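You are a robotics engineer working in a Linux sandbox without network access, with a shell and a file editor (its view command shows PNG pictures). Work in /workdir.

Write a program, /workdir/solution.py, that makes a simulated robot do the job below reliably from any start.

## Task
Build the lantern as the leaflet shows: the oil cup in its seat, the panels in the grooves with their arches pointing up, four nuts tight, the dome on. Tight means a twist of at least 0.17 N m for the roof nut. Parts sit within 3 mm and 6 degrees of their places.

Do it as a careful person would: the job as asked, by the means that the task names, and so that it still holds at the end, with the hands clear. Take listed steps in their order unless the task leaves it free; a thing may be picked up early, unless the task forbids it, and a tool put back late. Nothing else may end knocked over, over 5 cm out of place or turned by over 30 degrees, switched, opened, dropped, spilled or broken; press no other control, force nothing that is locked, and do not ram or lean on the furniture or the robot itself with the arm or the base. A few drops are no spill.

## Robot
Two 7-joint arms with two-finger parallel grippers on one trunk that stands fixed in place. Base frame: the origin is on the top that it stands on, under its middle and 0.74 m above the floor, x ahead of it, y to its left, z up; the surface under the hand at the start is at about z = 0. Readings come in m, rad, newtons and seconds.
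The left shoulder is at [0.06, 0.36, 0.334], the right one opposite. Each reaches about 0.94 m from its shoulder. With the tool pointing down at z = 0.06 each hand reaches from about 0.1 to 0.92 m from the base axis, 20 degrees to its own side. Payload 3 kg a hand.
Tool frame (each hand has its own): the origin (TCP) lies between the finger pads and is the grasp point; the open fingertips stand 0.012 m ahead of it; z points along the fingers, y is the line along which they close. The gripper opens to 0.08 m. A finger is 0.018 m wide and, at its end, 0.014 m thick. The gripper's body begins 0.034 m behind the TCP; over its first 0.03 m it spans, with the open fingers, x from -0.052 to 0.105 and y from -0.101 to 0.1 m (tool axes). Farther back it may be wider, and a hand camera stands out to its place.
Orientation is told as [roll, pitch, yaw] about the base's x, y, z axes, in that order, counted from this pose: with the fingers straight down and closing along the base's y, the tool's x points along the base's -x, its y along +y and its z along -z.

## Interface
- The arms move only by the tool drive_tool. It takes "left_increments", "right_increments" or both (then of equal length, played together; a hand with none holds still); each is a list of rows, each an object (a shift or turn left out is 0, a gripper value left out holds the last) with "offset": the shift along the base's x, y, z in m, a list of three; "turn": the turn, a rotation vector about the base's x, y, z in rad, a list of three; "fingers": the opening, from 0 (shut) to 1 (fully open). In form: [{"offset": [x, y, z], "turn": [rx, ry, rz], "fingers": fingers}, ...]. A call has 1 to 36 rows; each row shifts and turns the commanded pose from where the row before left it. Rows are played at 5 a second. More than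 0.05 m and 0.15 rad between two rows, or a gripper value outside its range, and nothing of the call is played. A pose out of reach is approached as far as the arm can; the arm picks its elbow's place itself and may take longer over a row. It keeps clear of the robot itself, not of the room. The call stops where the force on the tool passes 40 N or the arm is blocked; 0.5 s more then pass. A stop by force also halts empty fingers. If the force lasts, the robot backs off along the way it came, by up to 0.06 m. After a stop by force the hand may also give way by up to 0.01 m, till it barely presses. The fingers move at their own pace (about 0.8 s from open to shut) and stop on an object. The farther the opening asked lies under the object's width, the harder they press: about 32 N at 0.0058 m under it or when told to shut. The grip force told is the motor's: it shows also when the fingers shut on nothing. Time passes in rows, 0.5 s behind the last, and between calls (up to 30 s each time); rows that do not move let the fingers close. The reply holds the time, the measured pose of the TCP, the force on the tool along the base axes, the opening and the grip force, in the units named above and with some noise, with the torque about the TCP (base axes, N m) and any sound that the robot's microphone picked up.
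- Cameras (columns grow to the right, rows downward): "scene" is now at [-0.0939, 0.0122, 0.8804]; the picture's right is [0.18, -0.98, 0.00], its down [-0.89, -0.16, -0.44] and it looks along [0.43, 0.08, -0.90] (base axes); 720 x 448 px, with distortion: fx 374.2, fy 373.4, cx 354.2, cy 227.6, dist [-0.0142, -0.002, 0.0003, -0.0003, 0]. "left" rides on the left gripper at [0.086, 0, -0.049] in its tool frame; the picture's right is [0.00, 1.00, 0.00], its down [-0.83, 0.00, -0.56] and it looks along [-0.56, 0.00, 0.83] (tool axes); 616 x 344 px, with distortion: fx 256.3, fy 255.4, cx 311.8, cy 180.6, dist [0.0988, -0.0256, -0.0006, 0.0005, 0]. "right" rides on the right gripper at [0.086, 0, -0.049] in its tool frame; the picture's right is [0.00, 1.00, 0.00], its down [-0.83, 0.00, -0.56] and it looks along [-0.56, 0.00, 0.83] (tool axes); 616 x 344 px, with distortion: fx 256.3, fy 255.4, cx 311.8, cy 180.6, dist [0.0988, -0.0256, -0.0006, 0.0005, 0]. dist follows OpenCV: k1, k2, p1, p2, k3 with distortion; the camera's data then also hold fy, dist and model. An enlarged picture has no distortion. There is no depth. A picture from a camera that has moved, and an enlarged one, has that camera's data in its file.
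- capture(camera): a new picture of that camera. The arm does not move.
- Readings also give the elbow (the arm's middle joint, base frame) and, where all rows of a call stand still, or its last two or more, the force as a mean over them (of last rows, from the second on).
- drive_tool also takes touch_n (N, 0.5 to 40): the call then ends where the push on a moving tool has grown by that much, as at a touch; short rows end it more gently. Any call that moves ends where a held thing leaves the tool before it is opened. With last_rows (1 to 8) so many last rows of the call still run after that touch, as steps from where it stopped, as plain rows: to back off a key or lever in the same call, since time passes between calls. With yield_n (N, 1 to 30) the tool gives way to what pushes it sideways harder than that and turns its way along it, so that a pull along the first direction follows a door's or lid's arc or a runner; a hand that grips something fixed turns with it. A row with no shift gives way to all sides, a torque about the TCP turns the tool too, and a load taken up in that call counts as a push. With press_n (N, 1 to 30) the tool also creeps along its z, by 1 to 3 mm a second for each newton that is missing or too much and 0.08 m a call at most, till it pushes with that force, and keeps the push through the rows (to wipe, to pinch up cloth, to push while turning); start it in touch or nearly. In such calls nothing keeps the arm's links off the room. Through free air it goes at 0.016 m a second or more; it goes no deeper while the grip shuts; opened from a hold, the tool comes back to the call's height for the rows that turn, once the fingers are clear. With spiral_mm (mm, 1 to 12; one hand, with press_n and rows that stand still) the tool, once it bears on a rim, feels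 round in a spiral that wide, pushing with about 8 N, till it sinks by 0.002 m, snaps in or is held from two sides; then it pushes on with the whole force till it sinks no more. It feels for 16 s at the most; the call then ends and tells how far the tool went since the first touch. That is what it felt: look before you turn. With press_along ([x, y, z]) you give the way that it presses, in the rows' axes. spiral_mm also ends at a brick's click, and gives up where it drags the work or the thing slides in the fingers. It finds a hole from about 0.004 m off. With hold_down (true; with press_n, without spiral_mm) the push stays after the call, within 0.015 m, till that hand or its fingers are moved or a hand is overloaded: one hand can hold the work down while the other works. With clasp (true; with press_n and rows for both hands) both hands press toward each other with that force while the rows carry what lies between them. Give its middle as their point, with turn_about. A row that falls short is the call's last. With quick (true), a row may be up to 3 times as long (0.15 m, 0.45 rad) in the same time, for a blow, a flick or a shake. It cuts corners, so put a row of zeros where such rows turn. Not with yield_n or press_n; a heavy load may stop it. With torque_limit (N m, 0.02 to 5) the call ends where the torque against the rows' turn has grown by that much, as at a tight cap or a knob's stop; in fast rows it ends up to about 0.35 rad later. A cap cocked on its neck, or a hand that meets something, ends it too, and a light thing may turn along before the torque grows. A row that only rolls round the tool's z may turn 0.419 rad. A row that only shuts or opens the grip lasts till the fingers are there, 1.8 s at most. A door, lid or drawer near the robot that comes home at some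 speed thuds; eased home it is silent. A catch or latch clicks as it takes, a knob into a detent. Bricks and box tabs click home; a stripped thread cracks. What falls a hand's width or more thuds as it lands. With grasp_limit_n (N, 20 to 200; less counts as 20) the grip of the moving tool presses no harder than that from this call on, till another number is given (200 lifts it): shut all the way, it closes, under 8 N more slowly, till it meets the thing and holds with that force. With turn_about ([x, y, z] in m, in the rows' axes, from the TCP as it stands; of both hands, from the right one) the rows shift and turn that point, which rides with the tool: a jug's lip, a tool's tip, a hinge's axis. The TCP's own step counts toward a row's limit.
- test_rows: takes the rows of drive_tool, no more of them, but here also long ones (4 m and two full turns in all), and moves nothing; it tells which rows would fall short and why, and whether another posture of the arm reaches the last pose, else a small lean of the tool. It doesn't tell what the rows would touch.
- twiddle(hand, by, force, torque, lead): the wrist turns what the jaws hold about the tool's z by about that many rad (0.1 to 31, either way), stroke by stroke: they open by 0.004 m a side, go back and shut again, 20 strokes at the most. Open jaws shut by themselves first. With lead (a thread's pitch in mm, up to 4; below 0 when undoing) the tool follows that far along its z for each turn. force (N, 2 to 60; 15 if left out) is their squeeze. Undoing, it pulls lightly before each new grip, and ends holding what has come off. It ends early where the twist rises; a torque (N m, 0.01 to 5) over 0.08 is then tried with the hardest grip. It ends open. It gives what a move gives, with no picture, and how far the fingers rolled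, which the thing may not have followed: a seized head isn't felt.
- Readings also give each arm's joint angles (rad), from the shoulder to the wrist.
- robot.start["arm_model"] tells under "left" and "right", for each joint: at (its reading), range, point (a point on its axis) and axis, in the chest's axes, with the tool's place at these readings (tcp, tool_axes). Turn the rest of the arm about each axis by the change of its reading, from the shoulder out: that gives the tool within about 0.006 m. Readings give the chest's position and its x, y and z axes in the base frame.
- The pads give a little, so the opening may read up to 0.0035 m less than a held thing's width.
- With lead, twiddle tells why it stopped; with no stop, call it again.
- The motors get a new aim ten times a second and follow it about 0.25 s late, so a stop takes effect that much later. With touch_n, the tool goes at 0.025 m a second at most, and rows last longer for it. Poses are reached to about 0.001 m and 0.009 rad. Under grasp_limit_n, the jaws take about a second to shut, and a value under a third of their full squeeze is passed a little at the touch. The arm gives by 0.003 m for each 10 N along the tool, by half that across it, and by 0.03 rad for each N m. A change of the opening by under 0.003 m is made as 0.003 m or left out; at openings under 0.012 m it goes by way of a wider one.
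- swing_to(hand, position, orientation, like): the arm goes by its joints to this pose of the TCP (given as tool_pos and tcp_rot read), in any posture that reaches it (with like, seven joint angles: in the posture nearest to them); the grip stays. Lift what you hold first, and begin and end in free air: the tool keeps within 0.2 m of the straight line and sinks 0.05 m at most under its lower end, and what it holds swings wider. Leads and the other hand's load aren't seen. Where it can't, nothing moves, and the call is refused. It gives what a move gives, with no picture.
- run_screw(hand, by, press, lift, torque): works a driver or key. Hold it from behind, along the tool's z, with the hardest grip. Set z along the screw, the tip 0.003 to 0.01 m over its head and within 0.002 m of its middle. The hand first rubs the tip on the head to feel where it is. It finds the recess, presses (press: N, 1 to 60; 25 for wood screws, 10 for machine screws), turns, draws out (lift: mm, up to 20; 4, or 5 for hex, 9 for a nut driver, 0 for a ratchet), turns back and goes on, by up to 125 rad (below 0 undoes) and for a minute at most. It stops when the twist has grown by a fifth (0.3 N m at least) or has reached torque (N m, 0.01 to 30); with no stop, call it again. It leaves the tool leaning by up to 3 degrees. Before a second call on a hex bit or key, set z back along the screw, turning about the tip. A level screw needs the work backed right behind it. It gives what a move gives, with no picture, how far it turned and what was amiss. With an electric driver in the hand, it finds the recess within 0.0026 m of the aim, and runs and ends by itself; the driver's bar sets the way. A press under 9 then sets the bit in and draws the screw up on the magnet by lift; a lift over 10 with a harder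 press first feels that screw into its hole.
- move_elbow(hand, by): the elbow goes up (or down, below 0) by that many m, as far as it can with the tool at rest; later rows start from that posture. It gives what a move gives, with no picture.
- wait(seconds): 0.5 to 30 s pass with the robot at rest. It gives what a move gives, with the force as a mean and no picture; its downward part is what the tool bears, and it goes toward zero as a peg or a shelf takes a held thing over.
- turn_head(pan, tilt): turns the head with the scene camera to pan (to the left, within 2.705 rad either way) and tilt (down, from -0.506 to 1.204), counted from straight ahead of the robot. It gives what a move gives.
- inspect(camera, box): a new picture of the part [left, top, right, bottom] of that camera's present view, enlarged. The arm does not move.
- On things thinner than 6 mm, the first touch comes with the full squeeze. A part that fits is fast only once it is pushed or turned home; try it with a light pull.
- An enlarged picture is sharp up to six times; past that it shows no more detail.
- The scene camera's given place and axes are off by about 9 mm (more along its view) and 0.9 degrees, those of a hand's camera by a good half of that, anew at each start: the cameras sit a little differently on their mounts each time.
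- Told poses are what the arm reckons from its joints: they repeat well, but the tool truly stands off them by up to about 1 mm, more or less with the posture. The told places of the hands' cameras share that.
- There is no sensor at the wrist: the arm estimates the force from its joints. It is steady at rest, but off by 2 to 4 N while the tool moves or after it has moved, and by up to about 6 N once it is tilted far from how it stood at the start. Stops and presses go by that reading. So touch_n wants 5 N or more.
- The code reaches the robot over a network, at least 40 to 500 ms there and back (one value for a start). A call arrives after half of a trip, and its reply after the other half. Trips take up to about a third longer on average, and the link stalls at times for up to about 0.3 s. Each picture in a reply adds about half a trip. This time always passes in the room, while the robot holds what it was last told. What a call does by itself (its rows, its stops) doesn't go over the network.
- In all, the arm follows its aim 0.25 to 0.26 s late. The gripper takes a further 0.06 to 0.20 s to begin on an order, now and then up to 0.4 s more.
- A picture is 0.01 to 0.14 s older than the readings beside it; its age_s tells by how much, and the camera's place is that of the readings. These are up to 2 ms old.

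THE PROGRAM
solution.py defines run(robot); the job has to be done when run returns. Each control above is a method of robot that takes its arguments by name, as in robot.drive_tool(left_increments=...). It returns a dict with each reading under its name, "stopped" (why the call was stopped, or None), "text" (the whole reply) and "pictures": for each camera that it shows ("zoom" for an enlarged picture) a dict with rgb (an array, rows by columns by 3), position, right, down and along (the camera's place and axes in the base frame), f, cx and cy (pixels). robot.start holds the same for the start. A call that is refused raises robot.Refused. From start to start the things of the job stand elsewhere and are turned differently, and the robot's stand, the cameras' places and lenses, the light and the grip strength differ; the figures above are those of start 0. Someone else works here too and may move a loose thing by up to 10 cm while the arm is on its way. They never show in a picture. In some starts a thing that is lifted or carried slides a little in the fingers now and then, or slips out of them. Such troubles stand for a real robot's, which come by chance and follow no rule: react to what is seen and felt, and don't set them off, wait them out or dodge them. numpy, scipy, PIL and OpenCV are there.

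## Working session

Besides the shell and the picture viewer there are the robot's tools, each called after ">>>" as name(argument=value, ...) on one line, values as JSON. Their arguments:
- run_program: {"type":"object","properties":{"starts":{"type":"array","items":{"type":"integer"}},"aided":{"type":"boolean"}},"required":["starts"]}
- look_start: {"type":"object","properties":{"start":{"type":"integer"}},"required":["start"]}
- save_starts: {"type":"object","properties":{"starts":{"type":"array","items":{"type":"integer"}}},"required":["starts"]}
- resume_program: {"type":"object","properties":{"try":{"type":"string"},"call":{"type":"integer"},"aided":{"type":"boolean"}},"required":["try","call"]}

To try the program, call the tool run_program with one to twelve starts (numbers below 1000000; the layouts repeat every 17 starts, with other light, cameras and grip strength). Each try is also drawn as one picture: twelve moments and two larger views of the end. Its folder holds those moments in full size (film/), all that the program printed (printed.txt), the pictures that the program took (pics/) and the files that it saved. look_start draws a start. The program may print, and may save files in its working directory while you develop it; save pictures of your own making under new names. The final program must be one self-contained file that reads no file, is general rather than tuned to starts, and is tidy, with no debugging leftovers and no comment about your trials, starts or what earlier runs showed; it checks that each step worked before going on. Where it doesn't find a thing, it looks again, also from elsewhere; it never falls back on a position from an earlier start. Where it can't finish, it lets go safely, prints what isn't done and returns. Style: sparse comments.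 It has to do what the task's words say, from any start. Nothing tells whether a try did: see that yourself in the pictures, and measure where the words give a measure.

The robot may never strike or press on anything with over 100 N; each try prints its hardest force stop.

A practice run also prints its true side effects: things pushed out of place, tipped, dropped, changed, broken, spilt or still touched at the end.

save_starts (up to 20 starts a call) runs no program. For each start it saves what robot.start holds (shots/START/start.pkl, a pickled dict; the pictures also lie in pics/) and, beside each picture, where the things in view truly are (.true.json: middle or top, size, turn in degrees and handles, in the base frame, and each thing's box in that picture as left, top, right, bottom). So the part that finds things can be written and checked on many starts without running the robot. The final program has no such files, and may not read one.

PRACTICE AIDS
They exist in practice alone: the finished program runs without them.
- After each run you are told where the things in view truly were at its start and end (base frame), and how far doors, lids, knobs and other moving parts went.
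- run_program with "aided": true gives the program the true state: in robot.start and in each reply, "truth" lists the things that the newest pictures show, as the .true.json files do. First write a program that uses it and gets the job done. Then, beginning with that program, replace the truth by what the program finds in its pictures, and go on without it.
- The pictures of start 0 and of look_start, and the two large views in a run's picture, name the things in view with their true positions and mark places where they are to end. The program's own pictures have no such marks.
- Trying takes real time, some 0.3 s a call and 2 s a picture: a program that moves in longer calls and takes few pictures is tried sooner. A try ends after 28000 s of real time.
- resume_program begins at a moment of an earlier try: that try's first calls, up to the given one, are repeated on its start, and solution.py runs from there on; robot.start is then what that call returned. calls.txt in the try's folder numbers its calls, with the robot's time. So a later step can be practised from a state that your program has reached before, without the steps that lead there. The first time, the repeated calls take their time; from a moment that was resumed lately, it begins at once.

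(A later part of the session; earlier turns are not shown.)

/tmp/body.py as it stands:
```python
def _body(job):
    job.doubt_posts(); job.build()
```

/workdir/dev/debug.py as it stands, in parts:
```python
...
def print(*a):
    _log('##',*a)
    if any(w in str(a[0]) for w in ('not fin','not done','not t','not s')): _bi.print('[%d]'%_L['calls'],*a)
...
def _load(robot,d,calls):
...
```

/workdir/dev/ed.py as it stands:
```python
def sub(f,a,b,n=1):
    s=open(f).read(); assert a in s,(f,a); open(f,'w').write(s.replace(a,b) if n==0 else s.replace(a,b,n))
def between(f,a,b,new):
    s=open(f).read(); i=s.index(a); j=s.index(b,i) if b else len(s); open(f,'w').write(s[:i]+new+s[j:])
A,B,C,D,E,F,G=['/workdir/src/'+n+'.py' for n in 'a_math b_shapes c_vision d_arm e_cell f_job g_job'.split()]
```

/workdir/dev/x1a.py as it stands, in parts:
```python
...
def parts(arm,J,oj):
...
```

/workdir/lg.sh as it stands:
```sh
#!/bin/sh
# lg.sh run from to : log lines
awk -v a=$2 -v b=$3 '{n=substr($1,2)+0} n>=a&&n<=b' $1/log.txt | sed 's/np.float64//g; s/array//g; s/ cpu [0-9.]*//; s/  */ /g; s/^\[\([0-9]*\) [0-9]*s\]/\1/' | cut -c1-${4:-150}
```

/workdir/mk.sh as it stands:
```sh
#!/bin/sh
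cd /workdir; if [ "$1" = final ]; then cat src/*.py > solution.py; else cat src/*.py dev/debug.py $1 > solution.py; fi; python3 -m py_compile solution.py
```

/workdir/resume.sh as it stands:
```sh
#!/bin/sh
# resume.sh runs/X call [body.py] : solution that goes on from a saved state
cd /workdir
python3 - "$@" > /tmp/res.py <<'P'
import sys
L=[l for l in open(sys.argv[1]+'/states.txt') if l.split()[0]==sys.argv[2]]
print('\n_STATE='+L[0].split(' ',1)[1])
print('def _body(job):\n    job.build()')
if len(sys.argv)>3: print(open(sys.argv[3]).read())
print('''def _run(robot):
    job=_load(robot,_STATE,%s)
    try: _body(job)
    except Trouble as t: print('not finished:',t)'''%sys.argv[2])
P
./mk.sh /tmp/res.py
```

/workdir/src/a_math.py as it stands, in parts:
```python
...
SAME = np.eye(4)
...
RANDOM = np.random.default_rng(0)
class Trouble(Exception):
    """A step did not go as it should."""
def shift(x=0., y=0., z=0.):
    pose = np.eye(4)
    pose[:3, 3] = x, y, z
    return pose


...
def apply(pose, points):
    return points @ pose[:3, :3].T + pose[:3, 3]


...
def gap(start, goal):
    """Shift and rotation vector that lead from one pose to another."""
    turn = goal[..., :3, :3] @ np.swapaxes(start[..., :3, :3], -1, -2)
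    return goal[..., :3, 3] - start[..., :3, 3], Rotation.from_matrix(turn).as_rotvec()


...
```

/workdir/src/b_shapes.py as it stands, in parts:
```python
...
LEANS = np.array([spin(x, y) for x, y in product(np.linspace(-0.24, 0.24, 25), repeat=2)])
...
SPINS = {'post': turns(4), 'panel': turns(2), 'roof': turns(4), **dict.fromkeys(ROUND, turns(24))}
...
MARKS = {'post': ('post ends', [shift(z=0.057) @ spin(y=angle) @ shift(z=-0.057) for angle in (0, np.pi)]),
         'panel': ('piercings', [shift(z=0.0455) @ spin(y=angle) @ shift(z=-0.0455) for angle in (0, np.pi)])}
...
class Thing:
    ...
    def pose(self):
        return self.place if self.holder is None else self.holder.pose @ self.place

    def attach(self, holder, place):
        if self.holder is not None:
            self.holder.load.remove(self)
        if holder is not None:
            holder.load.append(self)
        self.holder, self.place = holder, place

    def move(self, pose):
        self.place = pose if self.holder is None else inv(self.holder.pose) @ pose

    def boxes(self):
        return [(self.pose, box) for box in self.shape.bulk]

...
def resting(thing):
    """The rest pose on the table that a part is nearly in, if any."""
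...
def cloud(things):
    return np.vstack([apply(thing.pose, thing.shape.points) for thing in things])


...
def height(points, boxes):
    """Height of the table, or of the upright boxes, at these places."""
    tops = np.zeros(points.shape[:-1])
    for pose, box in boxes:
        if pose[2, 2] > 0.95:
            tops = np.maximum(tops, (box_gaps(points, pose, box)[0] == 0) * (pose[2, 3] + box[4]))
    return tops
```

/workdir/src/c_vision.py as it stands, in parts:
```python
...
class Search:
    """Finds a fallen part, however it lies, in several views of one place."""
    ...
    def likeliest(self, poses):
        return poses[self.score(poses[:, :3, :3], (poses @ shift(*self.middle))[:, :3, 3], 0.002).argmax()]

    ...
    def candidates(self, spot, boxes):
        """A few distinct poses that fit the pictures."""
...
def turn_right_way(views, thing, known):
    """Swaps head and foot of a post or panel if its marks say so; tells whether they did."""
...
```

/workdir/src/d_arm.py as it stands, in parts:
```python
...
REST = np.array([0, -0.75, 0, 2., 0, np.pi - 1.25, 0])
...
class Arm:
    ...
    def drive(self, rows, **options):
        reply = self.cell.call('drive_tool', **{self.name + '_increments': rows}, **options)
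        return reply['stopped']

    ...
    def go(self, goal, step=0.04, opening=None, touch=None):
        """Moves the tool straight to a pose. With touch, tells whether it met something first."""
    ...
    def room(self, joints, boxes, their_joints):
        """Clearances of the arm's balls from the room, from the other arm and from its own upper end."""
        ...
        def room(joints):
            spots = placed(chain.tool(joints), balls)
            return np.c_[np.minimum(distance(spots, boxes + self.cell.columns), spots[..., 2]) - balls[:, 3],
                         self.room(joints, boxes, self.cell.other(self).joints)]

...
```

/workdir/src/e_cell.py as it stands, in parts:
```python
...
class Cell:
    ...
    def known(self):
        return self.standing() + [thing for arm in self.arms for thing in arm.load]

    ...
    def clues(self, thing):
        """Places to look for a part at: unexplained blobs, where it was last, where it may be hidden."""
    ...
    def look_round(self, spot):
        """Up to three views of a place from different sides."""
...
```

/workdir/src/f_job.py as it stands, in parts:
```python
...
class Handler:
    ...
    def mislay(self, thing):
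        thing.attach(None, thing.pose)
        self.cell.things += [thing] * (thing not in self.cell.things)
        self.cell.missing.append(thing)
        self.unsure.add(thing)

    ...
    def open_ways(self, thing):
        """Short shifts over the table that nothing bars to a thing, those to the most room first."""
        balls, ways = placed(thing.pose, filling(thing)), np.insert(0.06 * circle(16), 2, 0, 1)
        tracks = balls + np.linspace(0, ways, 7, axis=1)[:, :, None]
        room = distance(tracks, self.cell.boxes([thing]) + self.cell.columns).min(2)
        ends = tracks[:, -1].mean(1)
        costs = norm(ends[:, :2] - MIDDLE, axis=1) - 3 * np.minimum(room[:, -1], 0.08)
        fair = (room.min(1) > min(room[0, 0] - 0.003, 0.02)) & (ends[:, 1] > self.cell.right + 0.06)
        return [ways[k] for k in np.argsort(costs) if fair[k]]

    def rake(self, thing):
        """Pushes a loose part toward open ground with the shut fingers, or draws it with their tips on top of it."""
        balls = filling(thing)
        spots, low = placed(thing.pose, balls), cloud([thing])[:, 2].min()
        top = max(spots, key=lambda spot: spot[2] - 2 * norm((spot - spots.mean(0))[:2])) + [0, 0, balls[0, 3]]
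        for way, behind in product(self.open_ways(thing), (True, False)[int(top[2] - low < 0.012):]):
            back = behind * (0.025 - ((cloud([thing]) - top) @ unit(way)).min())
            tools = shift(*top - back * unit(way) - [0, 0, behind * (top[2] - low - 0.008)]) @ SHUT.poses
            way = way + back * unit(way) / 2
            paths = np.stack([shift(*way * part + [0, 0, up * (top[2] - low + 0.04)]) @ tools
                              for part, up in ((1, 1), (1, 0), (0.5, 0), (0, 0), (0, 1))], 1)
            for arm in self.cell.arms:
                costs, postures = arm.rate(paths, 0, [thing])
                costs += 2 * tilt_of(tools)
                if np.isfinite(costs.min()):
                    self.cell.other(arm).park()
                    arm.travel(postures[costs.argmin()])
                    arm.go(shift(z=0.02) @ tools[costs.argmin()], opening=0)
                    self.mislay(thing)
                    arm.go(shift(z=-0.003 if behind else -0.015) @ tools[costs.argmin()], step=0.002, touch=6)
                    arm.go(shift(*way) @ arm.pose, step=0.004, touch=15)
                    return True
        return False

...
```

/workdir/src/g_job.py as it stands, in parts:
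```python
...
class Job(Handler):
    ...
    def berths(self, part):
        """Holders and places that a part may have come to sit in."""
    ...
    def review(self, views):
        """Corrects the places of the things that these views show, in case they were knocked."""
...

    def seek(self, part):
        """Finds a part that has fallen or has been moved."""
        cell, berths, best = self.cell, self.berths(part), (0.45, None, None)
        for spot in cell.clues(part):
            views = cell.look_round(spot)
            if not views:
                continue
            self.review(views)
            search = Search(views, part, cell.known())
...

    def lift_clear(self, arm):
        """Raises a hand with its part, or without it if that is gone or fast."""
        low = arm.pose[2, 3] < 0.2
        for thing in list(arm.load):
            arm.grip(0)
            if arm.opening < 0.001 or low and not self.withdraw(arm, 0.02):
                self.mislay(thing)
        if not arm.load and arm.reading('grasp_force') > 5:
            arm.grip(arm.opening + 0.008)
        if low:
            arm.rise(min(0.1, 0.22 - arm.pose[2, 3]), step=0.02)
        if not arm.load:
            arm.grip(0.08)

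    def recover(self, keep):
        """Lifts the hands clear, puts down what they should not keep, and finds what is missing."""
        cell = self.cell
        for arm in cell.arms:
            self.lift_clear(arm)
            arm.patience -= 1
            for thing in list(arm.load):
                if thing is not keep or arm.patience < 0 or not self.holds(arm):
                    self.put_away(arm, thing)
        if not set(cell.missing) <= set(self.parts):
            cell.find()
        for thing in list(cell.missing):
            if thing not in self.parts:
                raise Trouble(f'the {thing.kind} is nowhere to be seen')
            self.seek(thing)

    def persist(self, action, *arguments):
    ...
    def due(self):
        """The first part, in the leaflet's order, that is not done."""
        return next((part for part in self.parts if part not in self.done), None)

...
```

View /workdir/v/a.png

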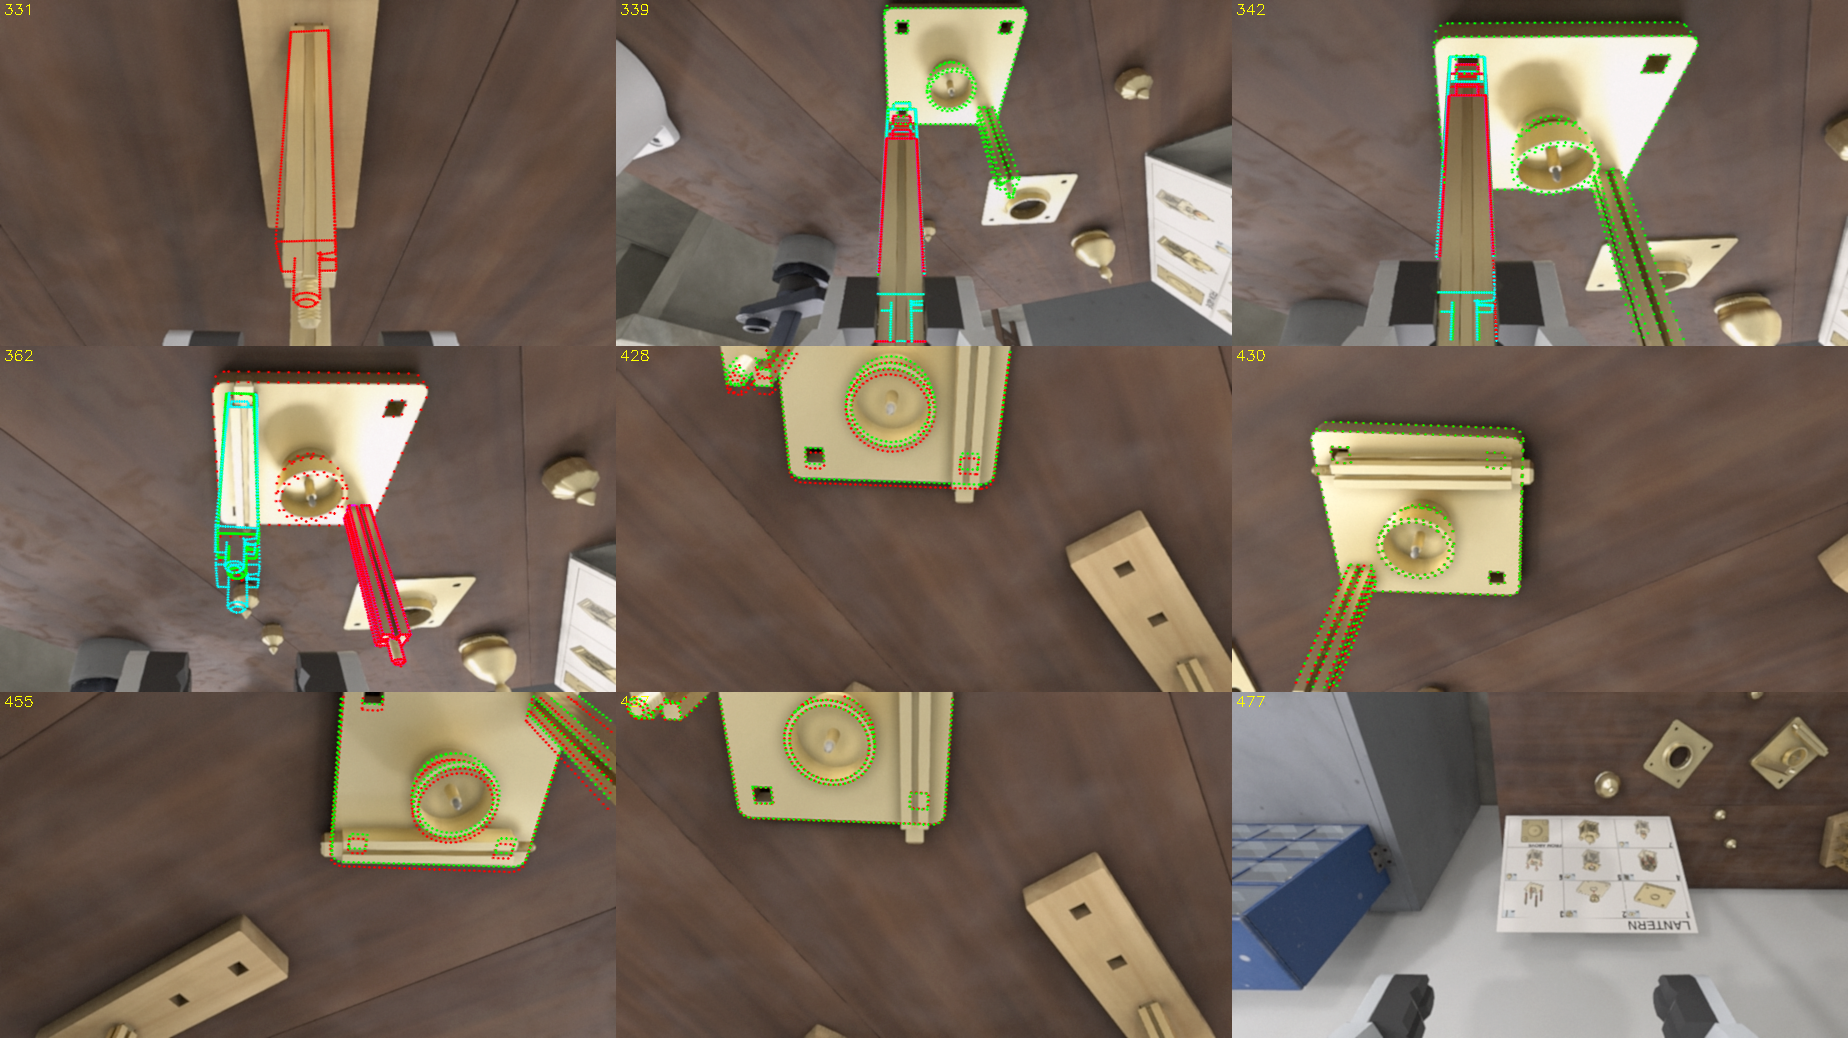

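```bash
cd /workdir && ./lg.sh runs/042_start64 640 725 | grep -v "fit v.* \(base\|nut\|post\*\)\|merit 0.[0-4]\|merit -" | cut -c1-150 | head -70
```

```text
642 fit v642 post 0.79 mv [0.1 0.2 0. ] [ 0.2 -0.2 1. ] err [ 0.5 0.5 -0.5] 0.9 tilt 0.2/0
642 fit v642 post 0.55 mv [ 0. -0. -3.2] [0. 0. 0.] err [0.5 0.5 3.3] -0.1 tilt 0.0/0
642 fit v642 post 0.75 mv [-0.4 0.1 -0. ] [ 0.3 -0.7 0.8] err [-1.4 0.6 -0.5] -0.4 tilt 0.8/0
642 fit v642 post 0.75 mv [0.2 0.1 0. ] [ 0.3 -1.2 0.8] err [-1.3 0.6 -0.5] -0.3 tilt 1.3/0
642 fit v642 post 0.78 mv [0.1 0.3 0. ] [ 0.2 -0.2 1.1] err [ 0.5 0.6 -0.5] 1.0 tilt 0.3/0
642 fit v642 post 0.78 mv [0.1 0.3 0. ] [ 0.2 -0.2 1.2] err [ 0.5 0.6 -0.5] 1.0 tilt 0.3/0
642 choose ('post', 0.34, 'right', ([ 1.14, 0.44, -0.16, 1.75, 0.08, 0.96, -3.2 ]), 'pinch 0 tilt 0')
642 approach post 
649 fit v649 post 0.70 mv [-0.9 -0.8 -0. ] [-0.3 0.3 -2.9] err [ 0.5 1.7 -0.5] -1.3 tilt 0.2/0
649 choose ('post', 2.59, 'right', ([ 0.78, 1.15, 0.97, 1.01, -0.84, 0.93, -0.11]), 'pinch 0 tilt 24')
649 approach post 
653 fit v653 post rack 0.59 mv [-0.6 6.7 0. ] [0. 0. 0.] 
655 fit v655 post 0.51 mv [-0.4 0.6 -0. ] [-1.1 -0.1 0.2] err [-0.8 0.3 0.5] 179.6 tilt 1.1/12
655 ## trouble: the post has its grooves on other sides than was planned for
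655 recover post
658 choose ('post', 2.97, 'left', ([-0.28, -0.54, -0.09, 2.83, -0.13, 1.27, -0.18]), 'pinch 0 tilt 24')
658 approach post 
663 fit v663 post rack 0.52 mv [ 0.6 -10.5 0. ] [0. 0. 0.2] 
663 ## trouble: the post stands off the place that was planned for
663 recover post
665 choose ('post', 2.78, 'left', ([-0.17, -0.56, -0.17, 2.84, -0.16, 1.28, -0.12]), 'pinch 0 tilt 24')
665 approach post 
667 fit v667 post rack 0.56 mv [ 0. -0.3 0. ] [0. 0. 0.1] 
669 fit v669 post 0.11 mv [ 0.1 1.1 -0. ] [ 0.1 0.4 -0.8] err [ 0.2 -9.6 0.5] 89.1 tilt 1.0/12
669 ## trouble: the post is not in its place in the post rack
669 recover post
672 seek post
690 fit v685 post rack 0.59 mv [1.2 1.8 0. ] [0. 0. 0.] 
690 fit v685 post rack 0.60 mv [-0. 0.7 0. ] [ 0. 0. -0.] 
690 fit v687 post rack 0.49 mv [-0.4 0.5 0. ] [0. 0. 0.] 
690 fit v687 post rack 0.49 mv [-0.1 0. 0. ] [ 0. 0. -0.2] 
690 fit v690 post rack 0.57 mv [1.7 0.7 0. ] [0. 0. 0.] 
690 fit v690 post rack 0.57 mv [-0.3 0.3 0. ] [ 0. 0. -0.3] 
690 candidates (([0.28, 0.55, 0.01]), [685, 687, 690])
690 merit 0.58 (0.49 0.17) [288. 463. 62.] tilt 11 err [-0.3 -0.1 -0.6] 179.5 tilt 11.3/12
690 merit 0.74 (0.66 0.17) [288. 463. 62.] tilt 12 err [-0.3 -0.3 -0.7] 1.5 tilt 11.5/12
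690 merit 0.75 (0.66 0.17) [288. 463. 62.] tilt 12 err [-0.3 -0.3 -0.8] 1.4 tilt 11.5/12
690 merit 0.70 (0.62 0.15) [288. 463. 61.] tilt 169 err [-0.3 -0.4 -2. ] 89.7 tilt 168.6/12
690 merit 0.74 (0.66 0.17) [288. 463. 62.] tilt 12 err [-0.3 -0.4 -0.8] 2.1 tilt 11.6/12
690 merit 0.74 (0.66 0.17) [288. 463. 62.] tilt 12 err [-0.3 -0.4 -0.7] 2.2 tilt 11.6/12
690 merit 0.57 (0.49 0.17) [284. 460. 61.] tilt 165 err [-3.5 -3.2 -1.7] 95.1 tilt 164.9/12
690 merit 0.66 (0.59 0.14) [288. 462. 62.] tilt 169 err [-0.1 -0.5 -1.2] 90.8 tilt 168.5/12
690 merit 0.74 (0.65 0.17) [288. 463. 62.] tilt 11 err [-0.2 -0.4 -0.7] 1.5 tilt 11.5/12
690 merit 0.73 (0.65 0.17) [288. 463. 62.] tilt 12 err [-0.2 -0.5 -0.7] 2.2 tilt 11.6/12
690 merit 0.62 (0.53 0.16) [286. 461. 61.] tilt 167 err [-1.7 -1.8 -1.8] 93.8 tilt 166.9/12
690 merit 0.62 (0.54 0.17) [287. 461. 61.] tilt 167 err [-1.3 -1.6 -1.8] 94.9 tilt 167.3/12
690 choose ('post', inf)
690 make_room post
690 lay_down post 
690 choose ('post', 5.3)
690 lay_down post 
690 choose ('post', inf)
690 clear_round post
690 rake post
694 recover post
698 seek post
716 fit v711 post rack 0.56 mv [1.1 1.7 0. ] [0. 0. 0.] 
716 fit v711 post rack 0.61 mv [-0.1 0.9 0. ] [ 0. 0. -0.] 
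716 fit v713 post rack 0.47 mv [-0.5 1.1 0. ] [0. 0. 0.] 
716 fit v713 post rack 0.49 mv [-0.1 0.3 0. ] [ 0. 0. -0.2] 
716 fit v716 post rack 0.57 mv [1.7 0.5 0. ] [0. 0. 0.] 
716 fit v716 post rack 0.58 mv [-0.2 0.6 0. ] [ 0. 0. -0.1] 
716 candidates (([0.28, 0.55, 0.01]), [711, 713, 716])
716 merit 0.60 (0.51 0.18) [287. 463. 62.] tilt 12 err [ 0.4 0.2 -0.9] 179.8 tilt 11.6/12
716 merit 0.62 (0.52 0.20) [287. 462. 62.] tilt 12 err [-0.2 -0.8 -0.9] 94.8 tilt 12.5/12
716 merit 0.54 (0.43 0.21) [285. 463. 61.] tilt 12 err [-2.3 -0.1 -1.9] 106.7 tilt 11.6/12
716 merit 0.58 (0.50 0.17) [284. 460. 61.] tilt 164 err [-3.3 -3.1 -1.9] 94.2 tilt 164.4/12
716 merit 0.51 (0.42 0.19) [287. 461. 58.] tilt 13 err [ 0.5 -2.2 -4.9] 48.8 tilt 12.8/12
716 merit 0.64 (0.55 0.19) [287. 463. 62.] tilt 12 err [ 0.1 -0.4 -0.9] 92.0 tilt 12.2/12
716 merit 0.53 (0.44 0.19) [285. 462. 60.] tilt 168 err [-2. -0.8 -3.2] 107.7 tilt 168.1/12
```

```bash
cd /workdir && ls shots | head -3; cat > dev/off.py <<'EOF'
import os; os.environ['OMP_NUM_THREADS']=os.environ['OPENBLAS_NUM_THREADS']='1'
exec(open('/workdir/dev/lib.py').read())
os.chdir('/tmp'); exec(open('/workdir/dev/debug.py').read()); import builtins; print=builtins.print; os.chdir('/workdir')
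def offline(run,call,last=True):
    L=[l for l in open(run+'/states.txt') if l.startswith('%d '%call)]; l=L[-1 if last else 0]
    class R: start=pickle.load(open('/workdir/shots/0/start.pkl','rb'))
    from numpy import array,float64
    job=_load(R,eval(l.split(' ',1)[1],{'np':np,'array':np.array}),call)
    for a in job.cell.arms: job.cell.readings[a.name+'_joint angles']=REST
    return job
EOF
cat > /tmp/t.py <<'EOF'
exec(open('/workdir/dev/off.py').read())
job=offline('runs/042_start64',690); p=job.due(); print(p.kind,p.holder and p.holder.kind,p.pose)
for q in job.parts[1:5]: print(q.holder and q.holder.kind,q.pose[:3,3],q.pose[2,2])
EOF
python3 /tmp/t.py
```

```text
0
1
10
post None [[-0.13  0.99  0.02  0.29]
 [ 0.97  0.13 -0.2   0.47]
 [-0.2  -0.01 -0.98  0.12]
 [ 0.    0.    0.    1.  ]]
base [0.37 0.13 0.  ] 0.9999955848651921
base [0.42 0.19 0.  ] 0.9999922942187001
None [0.29 0.47 0.12] -0.9798055126866928
post rack [0.28 0.5  0.01] 0.9999999999999994
```

```bash
cd /workdir && cat > /tmp/e.py <<'EOF'
exec(open('/workdir/dev/ed.py').read())
between(G,'''    def seek(self, part):''','''    def lift_clear(''','''    def dock(self, part):
        """Gives a part to the holder that it is seen to sit in; False if there is none."""
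        flips = MARKS[part.kind][1] if part.kind in MARKS else [SAME]
        for (holder, place), flip in product(self.berths(part), flips):
            seat, racked = holder.pose @ place, holder in self.racks
            pose = max((part.pose @ flip @ turn for turn in SPINS[part.kind]), key=lambda pose: pose[:3, 0] @ seat[:3, 0])
            way, turn = gap(seat, pose)
            proud = np.clip(way[2], 0, 0.007) * (part.kind == 'nut')
            if norm(way - [0, 0, proud]) < (0.005 if racked else 0.003) and norm(turn) < (0.33 if racked else 0.14):
                self.cell.things.remove(part)
                part.attach(holder, inv(holder.pose) @ pose if racked else shift(z=proud) @ place)
                if part.kind == 'nut':
                    self.slack.add(part)
                # The jolt that has tipped one post in its rack may have tipped them all.
                if part.kind == 'post' and racked and norm(turn[:2]) > 0.08:
                    for other in set(holder.load) - self.unsure:
                        self.mislay(other)
                return True
        return False

    def seek(self, part):
        """Finds a part that has fallen or has been moved."""
        cell, best = self.cell, (0.45, None, None)
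        for spot in cell.clues(part):
            views = cell.look_round(spot)
            if not views:
                continue
            self.review(views)
            search = Search(views, part, cell.known())
            seats = [holder.pose @ place for holder, place in self.berths(part)]
            seats = [seat for seat in seats if norm(seat[:2, 3] - spot[:2]) < 0.1]
            poses = [(shift(z=up) @ seat, 0.001, 0.1) for seat in seats for up in (0, 0.006)[:1 + (part.kind == 'nut')]]
            poses += [(search.likeliest(seat @ LEANS), 0.002, 0.08) for seat in seats if part.kind in MARKS]
            for pose, play, bonus in poses + [(pose, 0.002, 0) for pose in search.candidates(spot, cell.boxes())]:
                merit = search.merit(pose, play) + bonus
                apart = [cloud([part]).mean(0) - cloud([other]).mean(0) for other in cell.known() if other.kind == part.kind]
                if merit > best[0] and all(norm(way) > 0.012 for way in apart):
                    best = merit, part.pose, search
            if best[0] > 0.65:
                break
        _, pose, search = best
        if search is None:
            raise Trouble(f'the {part.kind} is nowhere to be seen')
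        part.move(pose)
        points = apply(pose, search.points + search.middle)
        sunk = height(points, cell.boxes()) - points[:, 2]
        cell.missing.remove(part)
        if not self.dock(part):
            if part.kind in MARKS:
                turn_right_way(search.views, part, cell.known())
            rest = resting(part)
            part.move(shift(z=sunk[sunk < 0.006].max(initial=0)) @ part.pose if rest is None else rest)

''')
sub(G,'''        for thing in list(cell.missing):
            if thing not in self.parts:
                raise Trouble(f'the {thing.kind} is nowhere to be seen')
            self.seek(thing)
''','''        while cell.missing:
            if cell.missing[0] not in self.parts:
                raise Trouble(f'the {cell.missing[0].kind} is nowhere to be seen')
            self.seek(cell.missing[0])
''')
sub(F,"- 3 * np.minimum(room[:, -1], 0.08)","- 3 * np.minimum(room[:, -1], 0.08) + RANDOM.uniform(0, 0.1, 16)")
sub(F,'''                    arm.go(shift(*way) @ arm.pose, step=0.004, touch=15)
''','''                    push = {'touch_n': 15} if behind else {'press_n': 6, 'press_along': [0, 0, -1]}
                    arm.drive([{'offset': (way / 20).tolist()}] * 20, **push)
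''')
EOF
python3 /tmp/e.py && ./resume.sh runs/041_start64 250
```

```text
(no output)
```

>>> resume_program(try="041_start64", call=250, aided=true)

```text
start 64: the program ran to its end; ended at 2091 s after 748 calls; force stops 0; side effects: none; picture: runs/043_start64/film.png
truly, at the start (base frame, m): lantern base middle [0.359, 0.181, 0.009], turned -32.0 degrees; oil cup middle [0.479, 0.23, 0.013], turned 138.0 degrees; lantern roof middle [0.364, -0.06, 0.009], turned 153.0 degrees; grooved post middle [0.283, 0.5, 0.064], turned -85.0 degrees; pierced panel middle [0.507, 0.423, 0.052], turned -67.0 degrees; grooved post middle [0.287, 0.448, 0.064], turned -85.0 degrees; pierced panel middle [0.544, 0.438, 0.052], turned -67.0 degrees; grooved post middle [0.291, 0.396, 0.064], turned -85.0 degrees; pierced panel middle [0.581, 0.454, 0.052], turned -67.0 degrees; grooved post middle [0.295, 0.344, 0.064], turned -85.0 degrees; pierced panel middle [0.618, 0.469, 0.052], turned -67.0 degrees; lantern dome middle [0.425, -0.213, 0.039], turned -88.0 degrees; roof nut middle [0.17, 0.121, 0.012], turned 11.0 degrees; roof nut middle [0.164, -0.047, 0.012], turned 74.0 degrees; roof nut middle [0.564, 0.21, 0.012], turned -165.0 degrees; roof nut middle [0.241, 0.2, 0.012], turned 162.0 degrees
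truly, at the end (base frame, m): lantern base middle [0.358, 0.181, 0.009], turned -34.0 degrees; oil cup middle [0.358, 0.182, 0.026], turned -121.0 degrees; lantern roof middle [0.357, 0.181, 0.114], turned 57.0 degrees; grooved post middle [0.415, 0.193, 0.06], turned 143.0 degrees; pierced panel middle [0.323, 0.204, 0.059], turned 56.0 degrees; grooved post middle [0.346, 0.238, 0.06], turned -126.0 degrees; pierced panel middle [0.381, 0.215, 0.059], turned -32.0 degrees; grooved post middle [0.301, 0.17, 0.06], turned -37.0 degrees; pierced panel middle [0.335, 0.147, 0.059], turned 147.0 degrees; grooved post middle [0.369, 0.125, 0.06], turned 53.0 degrees; pierced panel middle [0.392, 0.159, 0.059], turned -123.0 degrees; lantern dome middle [0.357, 0.181, 0.155], turned 79.0 degrees; roof nut middle [0.301, 0.17, 0.126], turned 156.0 degrees; roof nut middle [0.415, 0.193, 0.126], turned -39.0 degrees; roof nut middle [0.347, 0.237, 0.126], turned -100.0 degrees; roof nut middle [0.369, 0.125, 0.125], turned -28.0 degrees
[654] not t panels [array([0.87, 0.83, 0.83]), array([0.79, 0.79, 0.83]), array([0.78, 0.8 , 0.85]), array([0.85, 0.87, 0.86])]
```

```bash
cd /workdir; ./sum.sh runs/043_start64 | cut -c1-1500; sed -i "s/^        print('not t panels'.*/        print('panels', [np.round(s, 2) for s in supports.values()])/" src/g_job.py; ./mk.sh dev/faults.py
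```

```text
== runs/043_start64
255:!the post is not in its place in the post rack | 258:seek post | 356:!the post has its grooves on other sides than was planned for | 364:!the post has its grooves on other sides than was planned for | 401:!the post has its grooves on other sides than was planned for | 426:post 9.5 | felt -1.5 | 436:!the post has its grooves on other sides than was planned for | 470:!the post is not in its place in the post rack | 473:seek post | 512:!the post has its grooves on other sides than was planned for | 654:not t panels [array([0.87, 0.83, 0.83]), array([0.79, 0.79, 0.83]), array([0.78, 0.8 , 0.8 | T5 | T4 | T5 | T4 | T5 | T5 | 900:nut 7.0 | T4 | T4 | 950:HEARD swing_to thud | 950:!stopped (right hand): the held thing left the tool | 955:seek dome | 998:END cpu 184.994311126
```

>>> run_program(starts=[75,76,77,78], aided=true)

```text
start 75: the program ran to its end; ended at 2350 s after 946 calls; force stops 0; side effects: jl panel2 was dropped, not set down; jl panel0 was dropped, not set down; jl panel1 was dropped, not set down; picture: runs/044_start75/film.png
truly, at the start (base frame, m): lantern base middle [0.402, -0.268, 0.009], turned -106.0 degrees; oil cup middle [0.463, -0.407, 0.013], turned -37.0 degrees; lantern roof middle [0.43, 0.043, 0.009], turned -112.0 degrees; grooved post middle [0.289, 0.308, 0.064], turned -106.0 degrees; pierced panel middle [0.42, 0.242, 0.052], turned -73.0 degrees; grooved post middle [0.274, 0.258, 0.064], turned -106.0 degrees; pierced panel middle [0.458, 0.254, 0.052], turned -73.0 degrees; grooved post middle [0.26, 0.208, 0.064], turned -106.0 degrees; pierced panel middle [0.497, 0.266, 0.052], turned -73.0 degrees; grooved post middle [0.246, 0.158, 0.064], turned -106.0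 degrees; pierced panel middle [0.535, 0.277, 0.052], turned -73.0 degrees; lantern dome middle [0.295, -0.407, 0.039], turned -87.0 degrees; roof nut middle [0.288, -0.306, 0.012], turned 149.0 degrees; roof nut middle [0.381, -0.141, 0.012], turned -82.0 degrees; roof nut middle [0.17, -0.241, 0.012], turned -80.0 degrees; roof nut middle [0.235, -0.174, 0.012], turned 89.0 degrees
truly, at the end (base frame, m): lantern base middle [0.401, -0.268, 0.009], turned -106.0 degrees; lantern roof middle [0.401, -0.267, 0.114], turned -105.0 degrees; grooved post middle [0.43, -0.318, 0.06], turned 71.0 degrees; grooved post middle [0.351, -0.297, 0.06], turned -20.0 degrees; pierced panel middle [0.39, -0.308, 0.059], turned 166.0 degrees; grooved post middle [0.373, -0.218, 0.06], turned -110.0 degrees; pierced panel middle [0.362, -0.257, 0.059], turned -105.0 degrees; lantern dome middle [0.401, -0.267, 0.155], turned -69.0 degrees; roof nut middle [0.351, -0.297, 0.125], turned -98.0 degrees; roof nut middle [0.43, -0.318, 0.126], turned 70.0 degrees; roof nut middle [0.373, -0.218, 0.125], turned 84.0 degrees; roof nut middle [0.452, -0.24, 0.126], turned -51.0 degrees

start 76: the program ran to its end; ended at 1842 s after 979 calls; force stops 0; side effects: none; picture: runs/044_start76/film.png
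truly, at the start (base frame, m): lantern base middle [0.354, 0.011, 0.009], turned -28.0 degrees; lantern roof middle [0.596, -0.147, 0.009], turned 100.0 degrees; grooved post middle [0.212, 0.265, 0.064], turned -120.0 degrees; pierced panel middle [0.344, 0.226, 0.052], turned -94.0 degrees; grooved post middle [0.186, 0.221, 0.064], turned -120.0 degrees; pierced panel middle [0.384, 0.223, 0.052], turned -94.0 degrees; grooved post middle [0.16, 0.176, 0.064], turned -120.0 degrees; pierced panel middle [0.424, 0.221, 0.052], turned -94.0 degrees; grooved post middle [0.134, 0.131, 0.064], turned -120.0 degrees; pierced panel middle [0.463, 0.218, 0.052], turned -94.0 degrees; lantern dome middle [0.279, -0.246, 0.039], turned 98.0 degrees; roof nut middle [0.383, -0.407, 0.012], turned -91.0 degrees; roof nut middle [0.367, -0.463, 0.012], turned -60.0 degrees; roof nut middle [0.193, -0.229, 0.012], turned -176.0 degrees; roof nut middle [0.485, -0.141, 0.012], turned -72.0 degrees; panel rack middle [0.402, 0.222, 0.011], turned -94.0 degrees
truly, at the end (base frame, m): lantern base middle [0.354, 0.011, 0.009], turned -28.0 degrees; oil cup middle [0.354, 0.011, 0.026], turned 30.0 degrees; lantern roof middle [0.354, 0.01, 0.114], turned 63.0 degrees; grooved post middle [0.337, 0.066, 0.06], turned -118.0 degrees; pierced panel middle [0.317, 0.029, 0.059], turned -117.0 degrees; grooved post middle [0.371, -0.045, 0.06], turned 62.0 degrees; pierced panel middle [0.373, 0.047, 0.059], turned -27.0 degrees; grooved post middle [0.299, -0.007, 0.06], turned -28.0 degrees; pierced panel middle [0.391, -0.009, 0.059], turned -117.0 degrees; grooved post middle [0.41, 0.027, 0.06], turned 149.0 degrees; pierced panel middle [0.335, -0.027, 0.059], turned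 -28.0 degrees; lantern dome middle [0.279, -0.246, 0.039], turned 98.0 degrees; roof nut middle [0.676, -0.218, 0.012], turned -22.0 degrees; roof nut middle [0.601, 0.179, 0.017], turned -96.0 degrees; roof nut middle [0.41, 0.028, 0.125], turned -65.0 degrees; roof nut middle [0.578, 0.079, 0.017], turned -121.0 degrees
[975] not finished: too many troubles in one step
[978] not done: a nut is not in its place
[978] not done: a nut is not in its place
[978] not done: a nut is not in its place
[978] not done: a dome is not in its place

start 77: the program ran to its end; ended at 2072 s after 874 calls; force stops 1, the hardest at 40 N; side effects: none; picture: runs/044_start77/film.png
truly, at the start (base frame, m): lantern base middle [0.421, 0.089, 0.009], turned 27.0 degrees; oil cup middle [0.565, -0.041, 0.013], turned -167.0 degrees; lantern roof middle [0.202, 0.027, 0.009], turned 130.0 degrees; grooved post middle [0.286, 0.325, 0.064], turned -106.0 degrees; pierced panel middle [0.394, 0.272, 0.052], turned -86.0 degrees; grooved post middle [0.271, 0.275, 0.064], turned -106.0 degrees; pierced panel middle [0.434, 0.275, 0.052], turned -86.0 degrees; grooved post middle [0.257, 0.225, 0.064], turned -106.0 degrees; pierced panel middle [0.474, 0.278, 0.052], turned -86.0 degrees; grooved post middle [0.243, 0.175, 0.064], turned -106.0 degrees; pierced panel middle [0.514, 0.281, 0.052], turned -86.0 degrees; lantern dome middle [0.243, -0.24, 0.039], turned -162.0 degrees; roof nut middle [0.417, -0.174, 0.012], turned -174.0 degrees; roof nut middle [0.381, -0.125, 0.012], turned -166.0 degrees; roof nut middle [0.319, -0.314, 0.012], turned -119.0 degrees; roof nut middle [0.326, -0.419, 0.012], turned -106.0 degrees
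truly, at the end (base frame, m): lantern base middle [0.421, 0.089, 0.009], turned 27.0 degrees; oil cup middle [0.421, 0.089, 0.026], turned 115.0 degrees; lantern roof middle [0.421, 0.089, 0.114], turned -152.0 degrees; grooved post middle [0.439, 0.144, 0.06], turned -157.0 degrees; grooved post middle [0.476, 0.071, 0.06], turned 114.0 degrees; grooved post middle [0.403, 0.034, 0.06], turned 23.0 degrees; pierced panel middle [0.385, 0.07, 0.059], turned 118.0 degrees; grooved post middle [0.366, 0.107, 0.06], turned -67.0 degrees; pierced panel middle [0.44, 0.053, 0.059], turned 28.0 degrees; lantern dome middle [0.421, 0.089, 0.155], turned 172.0 degrees; roof nut middle [0.366, 0.107, 0.125], turned 144.0 degrees; roof nut middle [0.403, 0.034, 0.125], turned -8.0 degrees; roof nut middle [0.476, 0.071, 0.125], turned 19.0 degrees; roof nut middle [0.439, 0.144, 0.125], turned -114.0 degrees

start 78: the program ran to its end; ended at 2735 s after 1227 calls; force stops 0; side effects: none; picture: runs/044_start78/film.png
truly, at the start (base frame, m): lantern base middle [0.363, 0.016, 0.009], turned -177.0 degrees; oil cup middle [0.202, 0.068, 0.013], turned 43.0 degrees; lantern roof middle [0.507, 0.01, 0.009], turned -89.0 degrees; grooved post middle [0.285, 0.341, 0.064], turned -108.0 degrees; pierced panel middle [0.474, 0.167, 0.052], turned -102.0 degrees; grooved post middle [0.269, 0.291, 0.064], turned -108.0 degrees; pierced panel middle [0.514, 0.159, 0.052], turned -102.0 degrees; grooved post middle [0.253, 0.242, 0.064], turned -108.0 degrees; pierced panel middle [0.553, 0.15, 0.052], turned -102.0 degrees; grooved post middle [0.238, 0.192, 0.064], turned -108.0 degrees; pierced panel middle [0.592, 0.142, 0.052], turned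 -102.0 degrees; lantern dome middle [0.409, -0.154, 0.039], turned -68.0 degrees; roof nut middle [0.274, -0.389, 0.012], turned -132.0 degrees; roof nut middle [0.305, -0.188, 0.012], turned -21.0 degrees; roof nut middle [0.205, -0.048, 0.012], turned -147.0 degrees; roof nut middle [0.45, -0.232, 0.012], turned -90.0 degrees
truly, at the end (base frame, m): lantern base middle [0.361, 0.013, 0.009], turned -175.0 degrees; lantern roof middle [0.362, 0.013, 0.114], turned 5.0 degrees; pierced panel middle [0.32, 0.01, 0.059], turned -84.0 degrees; grooved post middle [0.405, -0.025, 0.06], turned 91.0 degrees; pierced panel middle [0.365, -0.028, 0.059], turned -174.0 degrees; grooved post middle [0.324, -0.031, 0.06], turned 1.0 degrees; pierced panel middle [0.402, 0.016, 0.059], turned -85.0 degrees; grooved post middle [0.317, 0.05, 0.06], turned -89.0 degrees; pierced panel middle [0.358, 0.054, 0.059], turned -174.0 degrees; lantern dome middle [0.362, 0.013, 0.155], turned -153.0 degrees; roof nut middle [0.405, -0.025, 0.126], turned 100.0 degrees; roof nut middle [0.317, 0.05, 0.125], turned 139.0 degrees; roof nut middle [0.399, 0.057, 0.125], turned 28.0 degrees; roof nut middle [0.325, -0.031, 0.126], turned -176.0 degrees
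```

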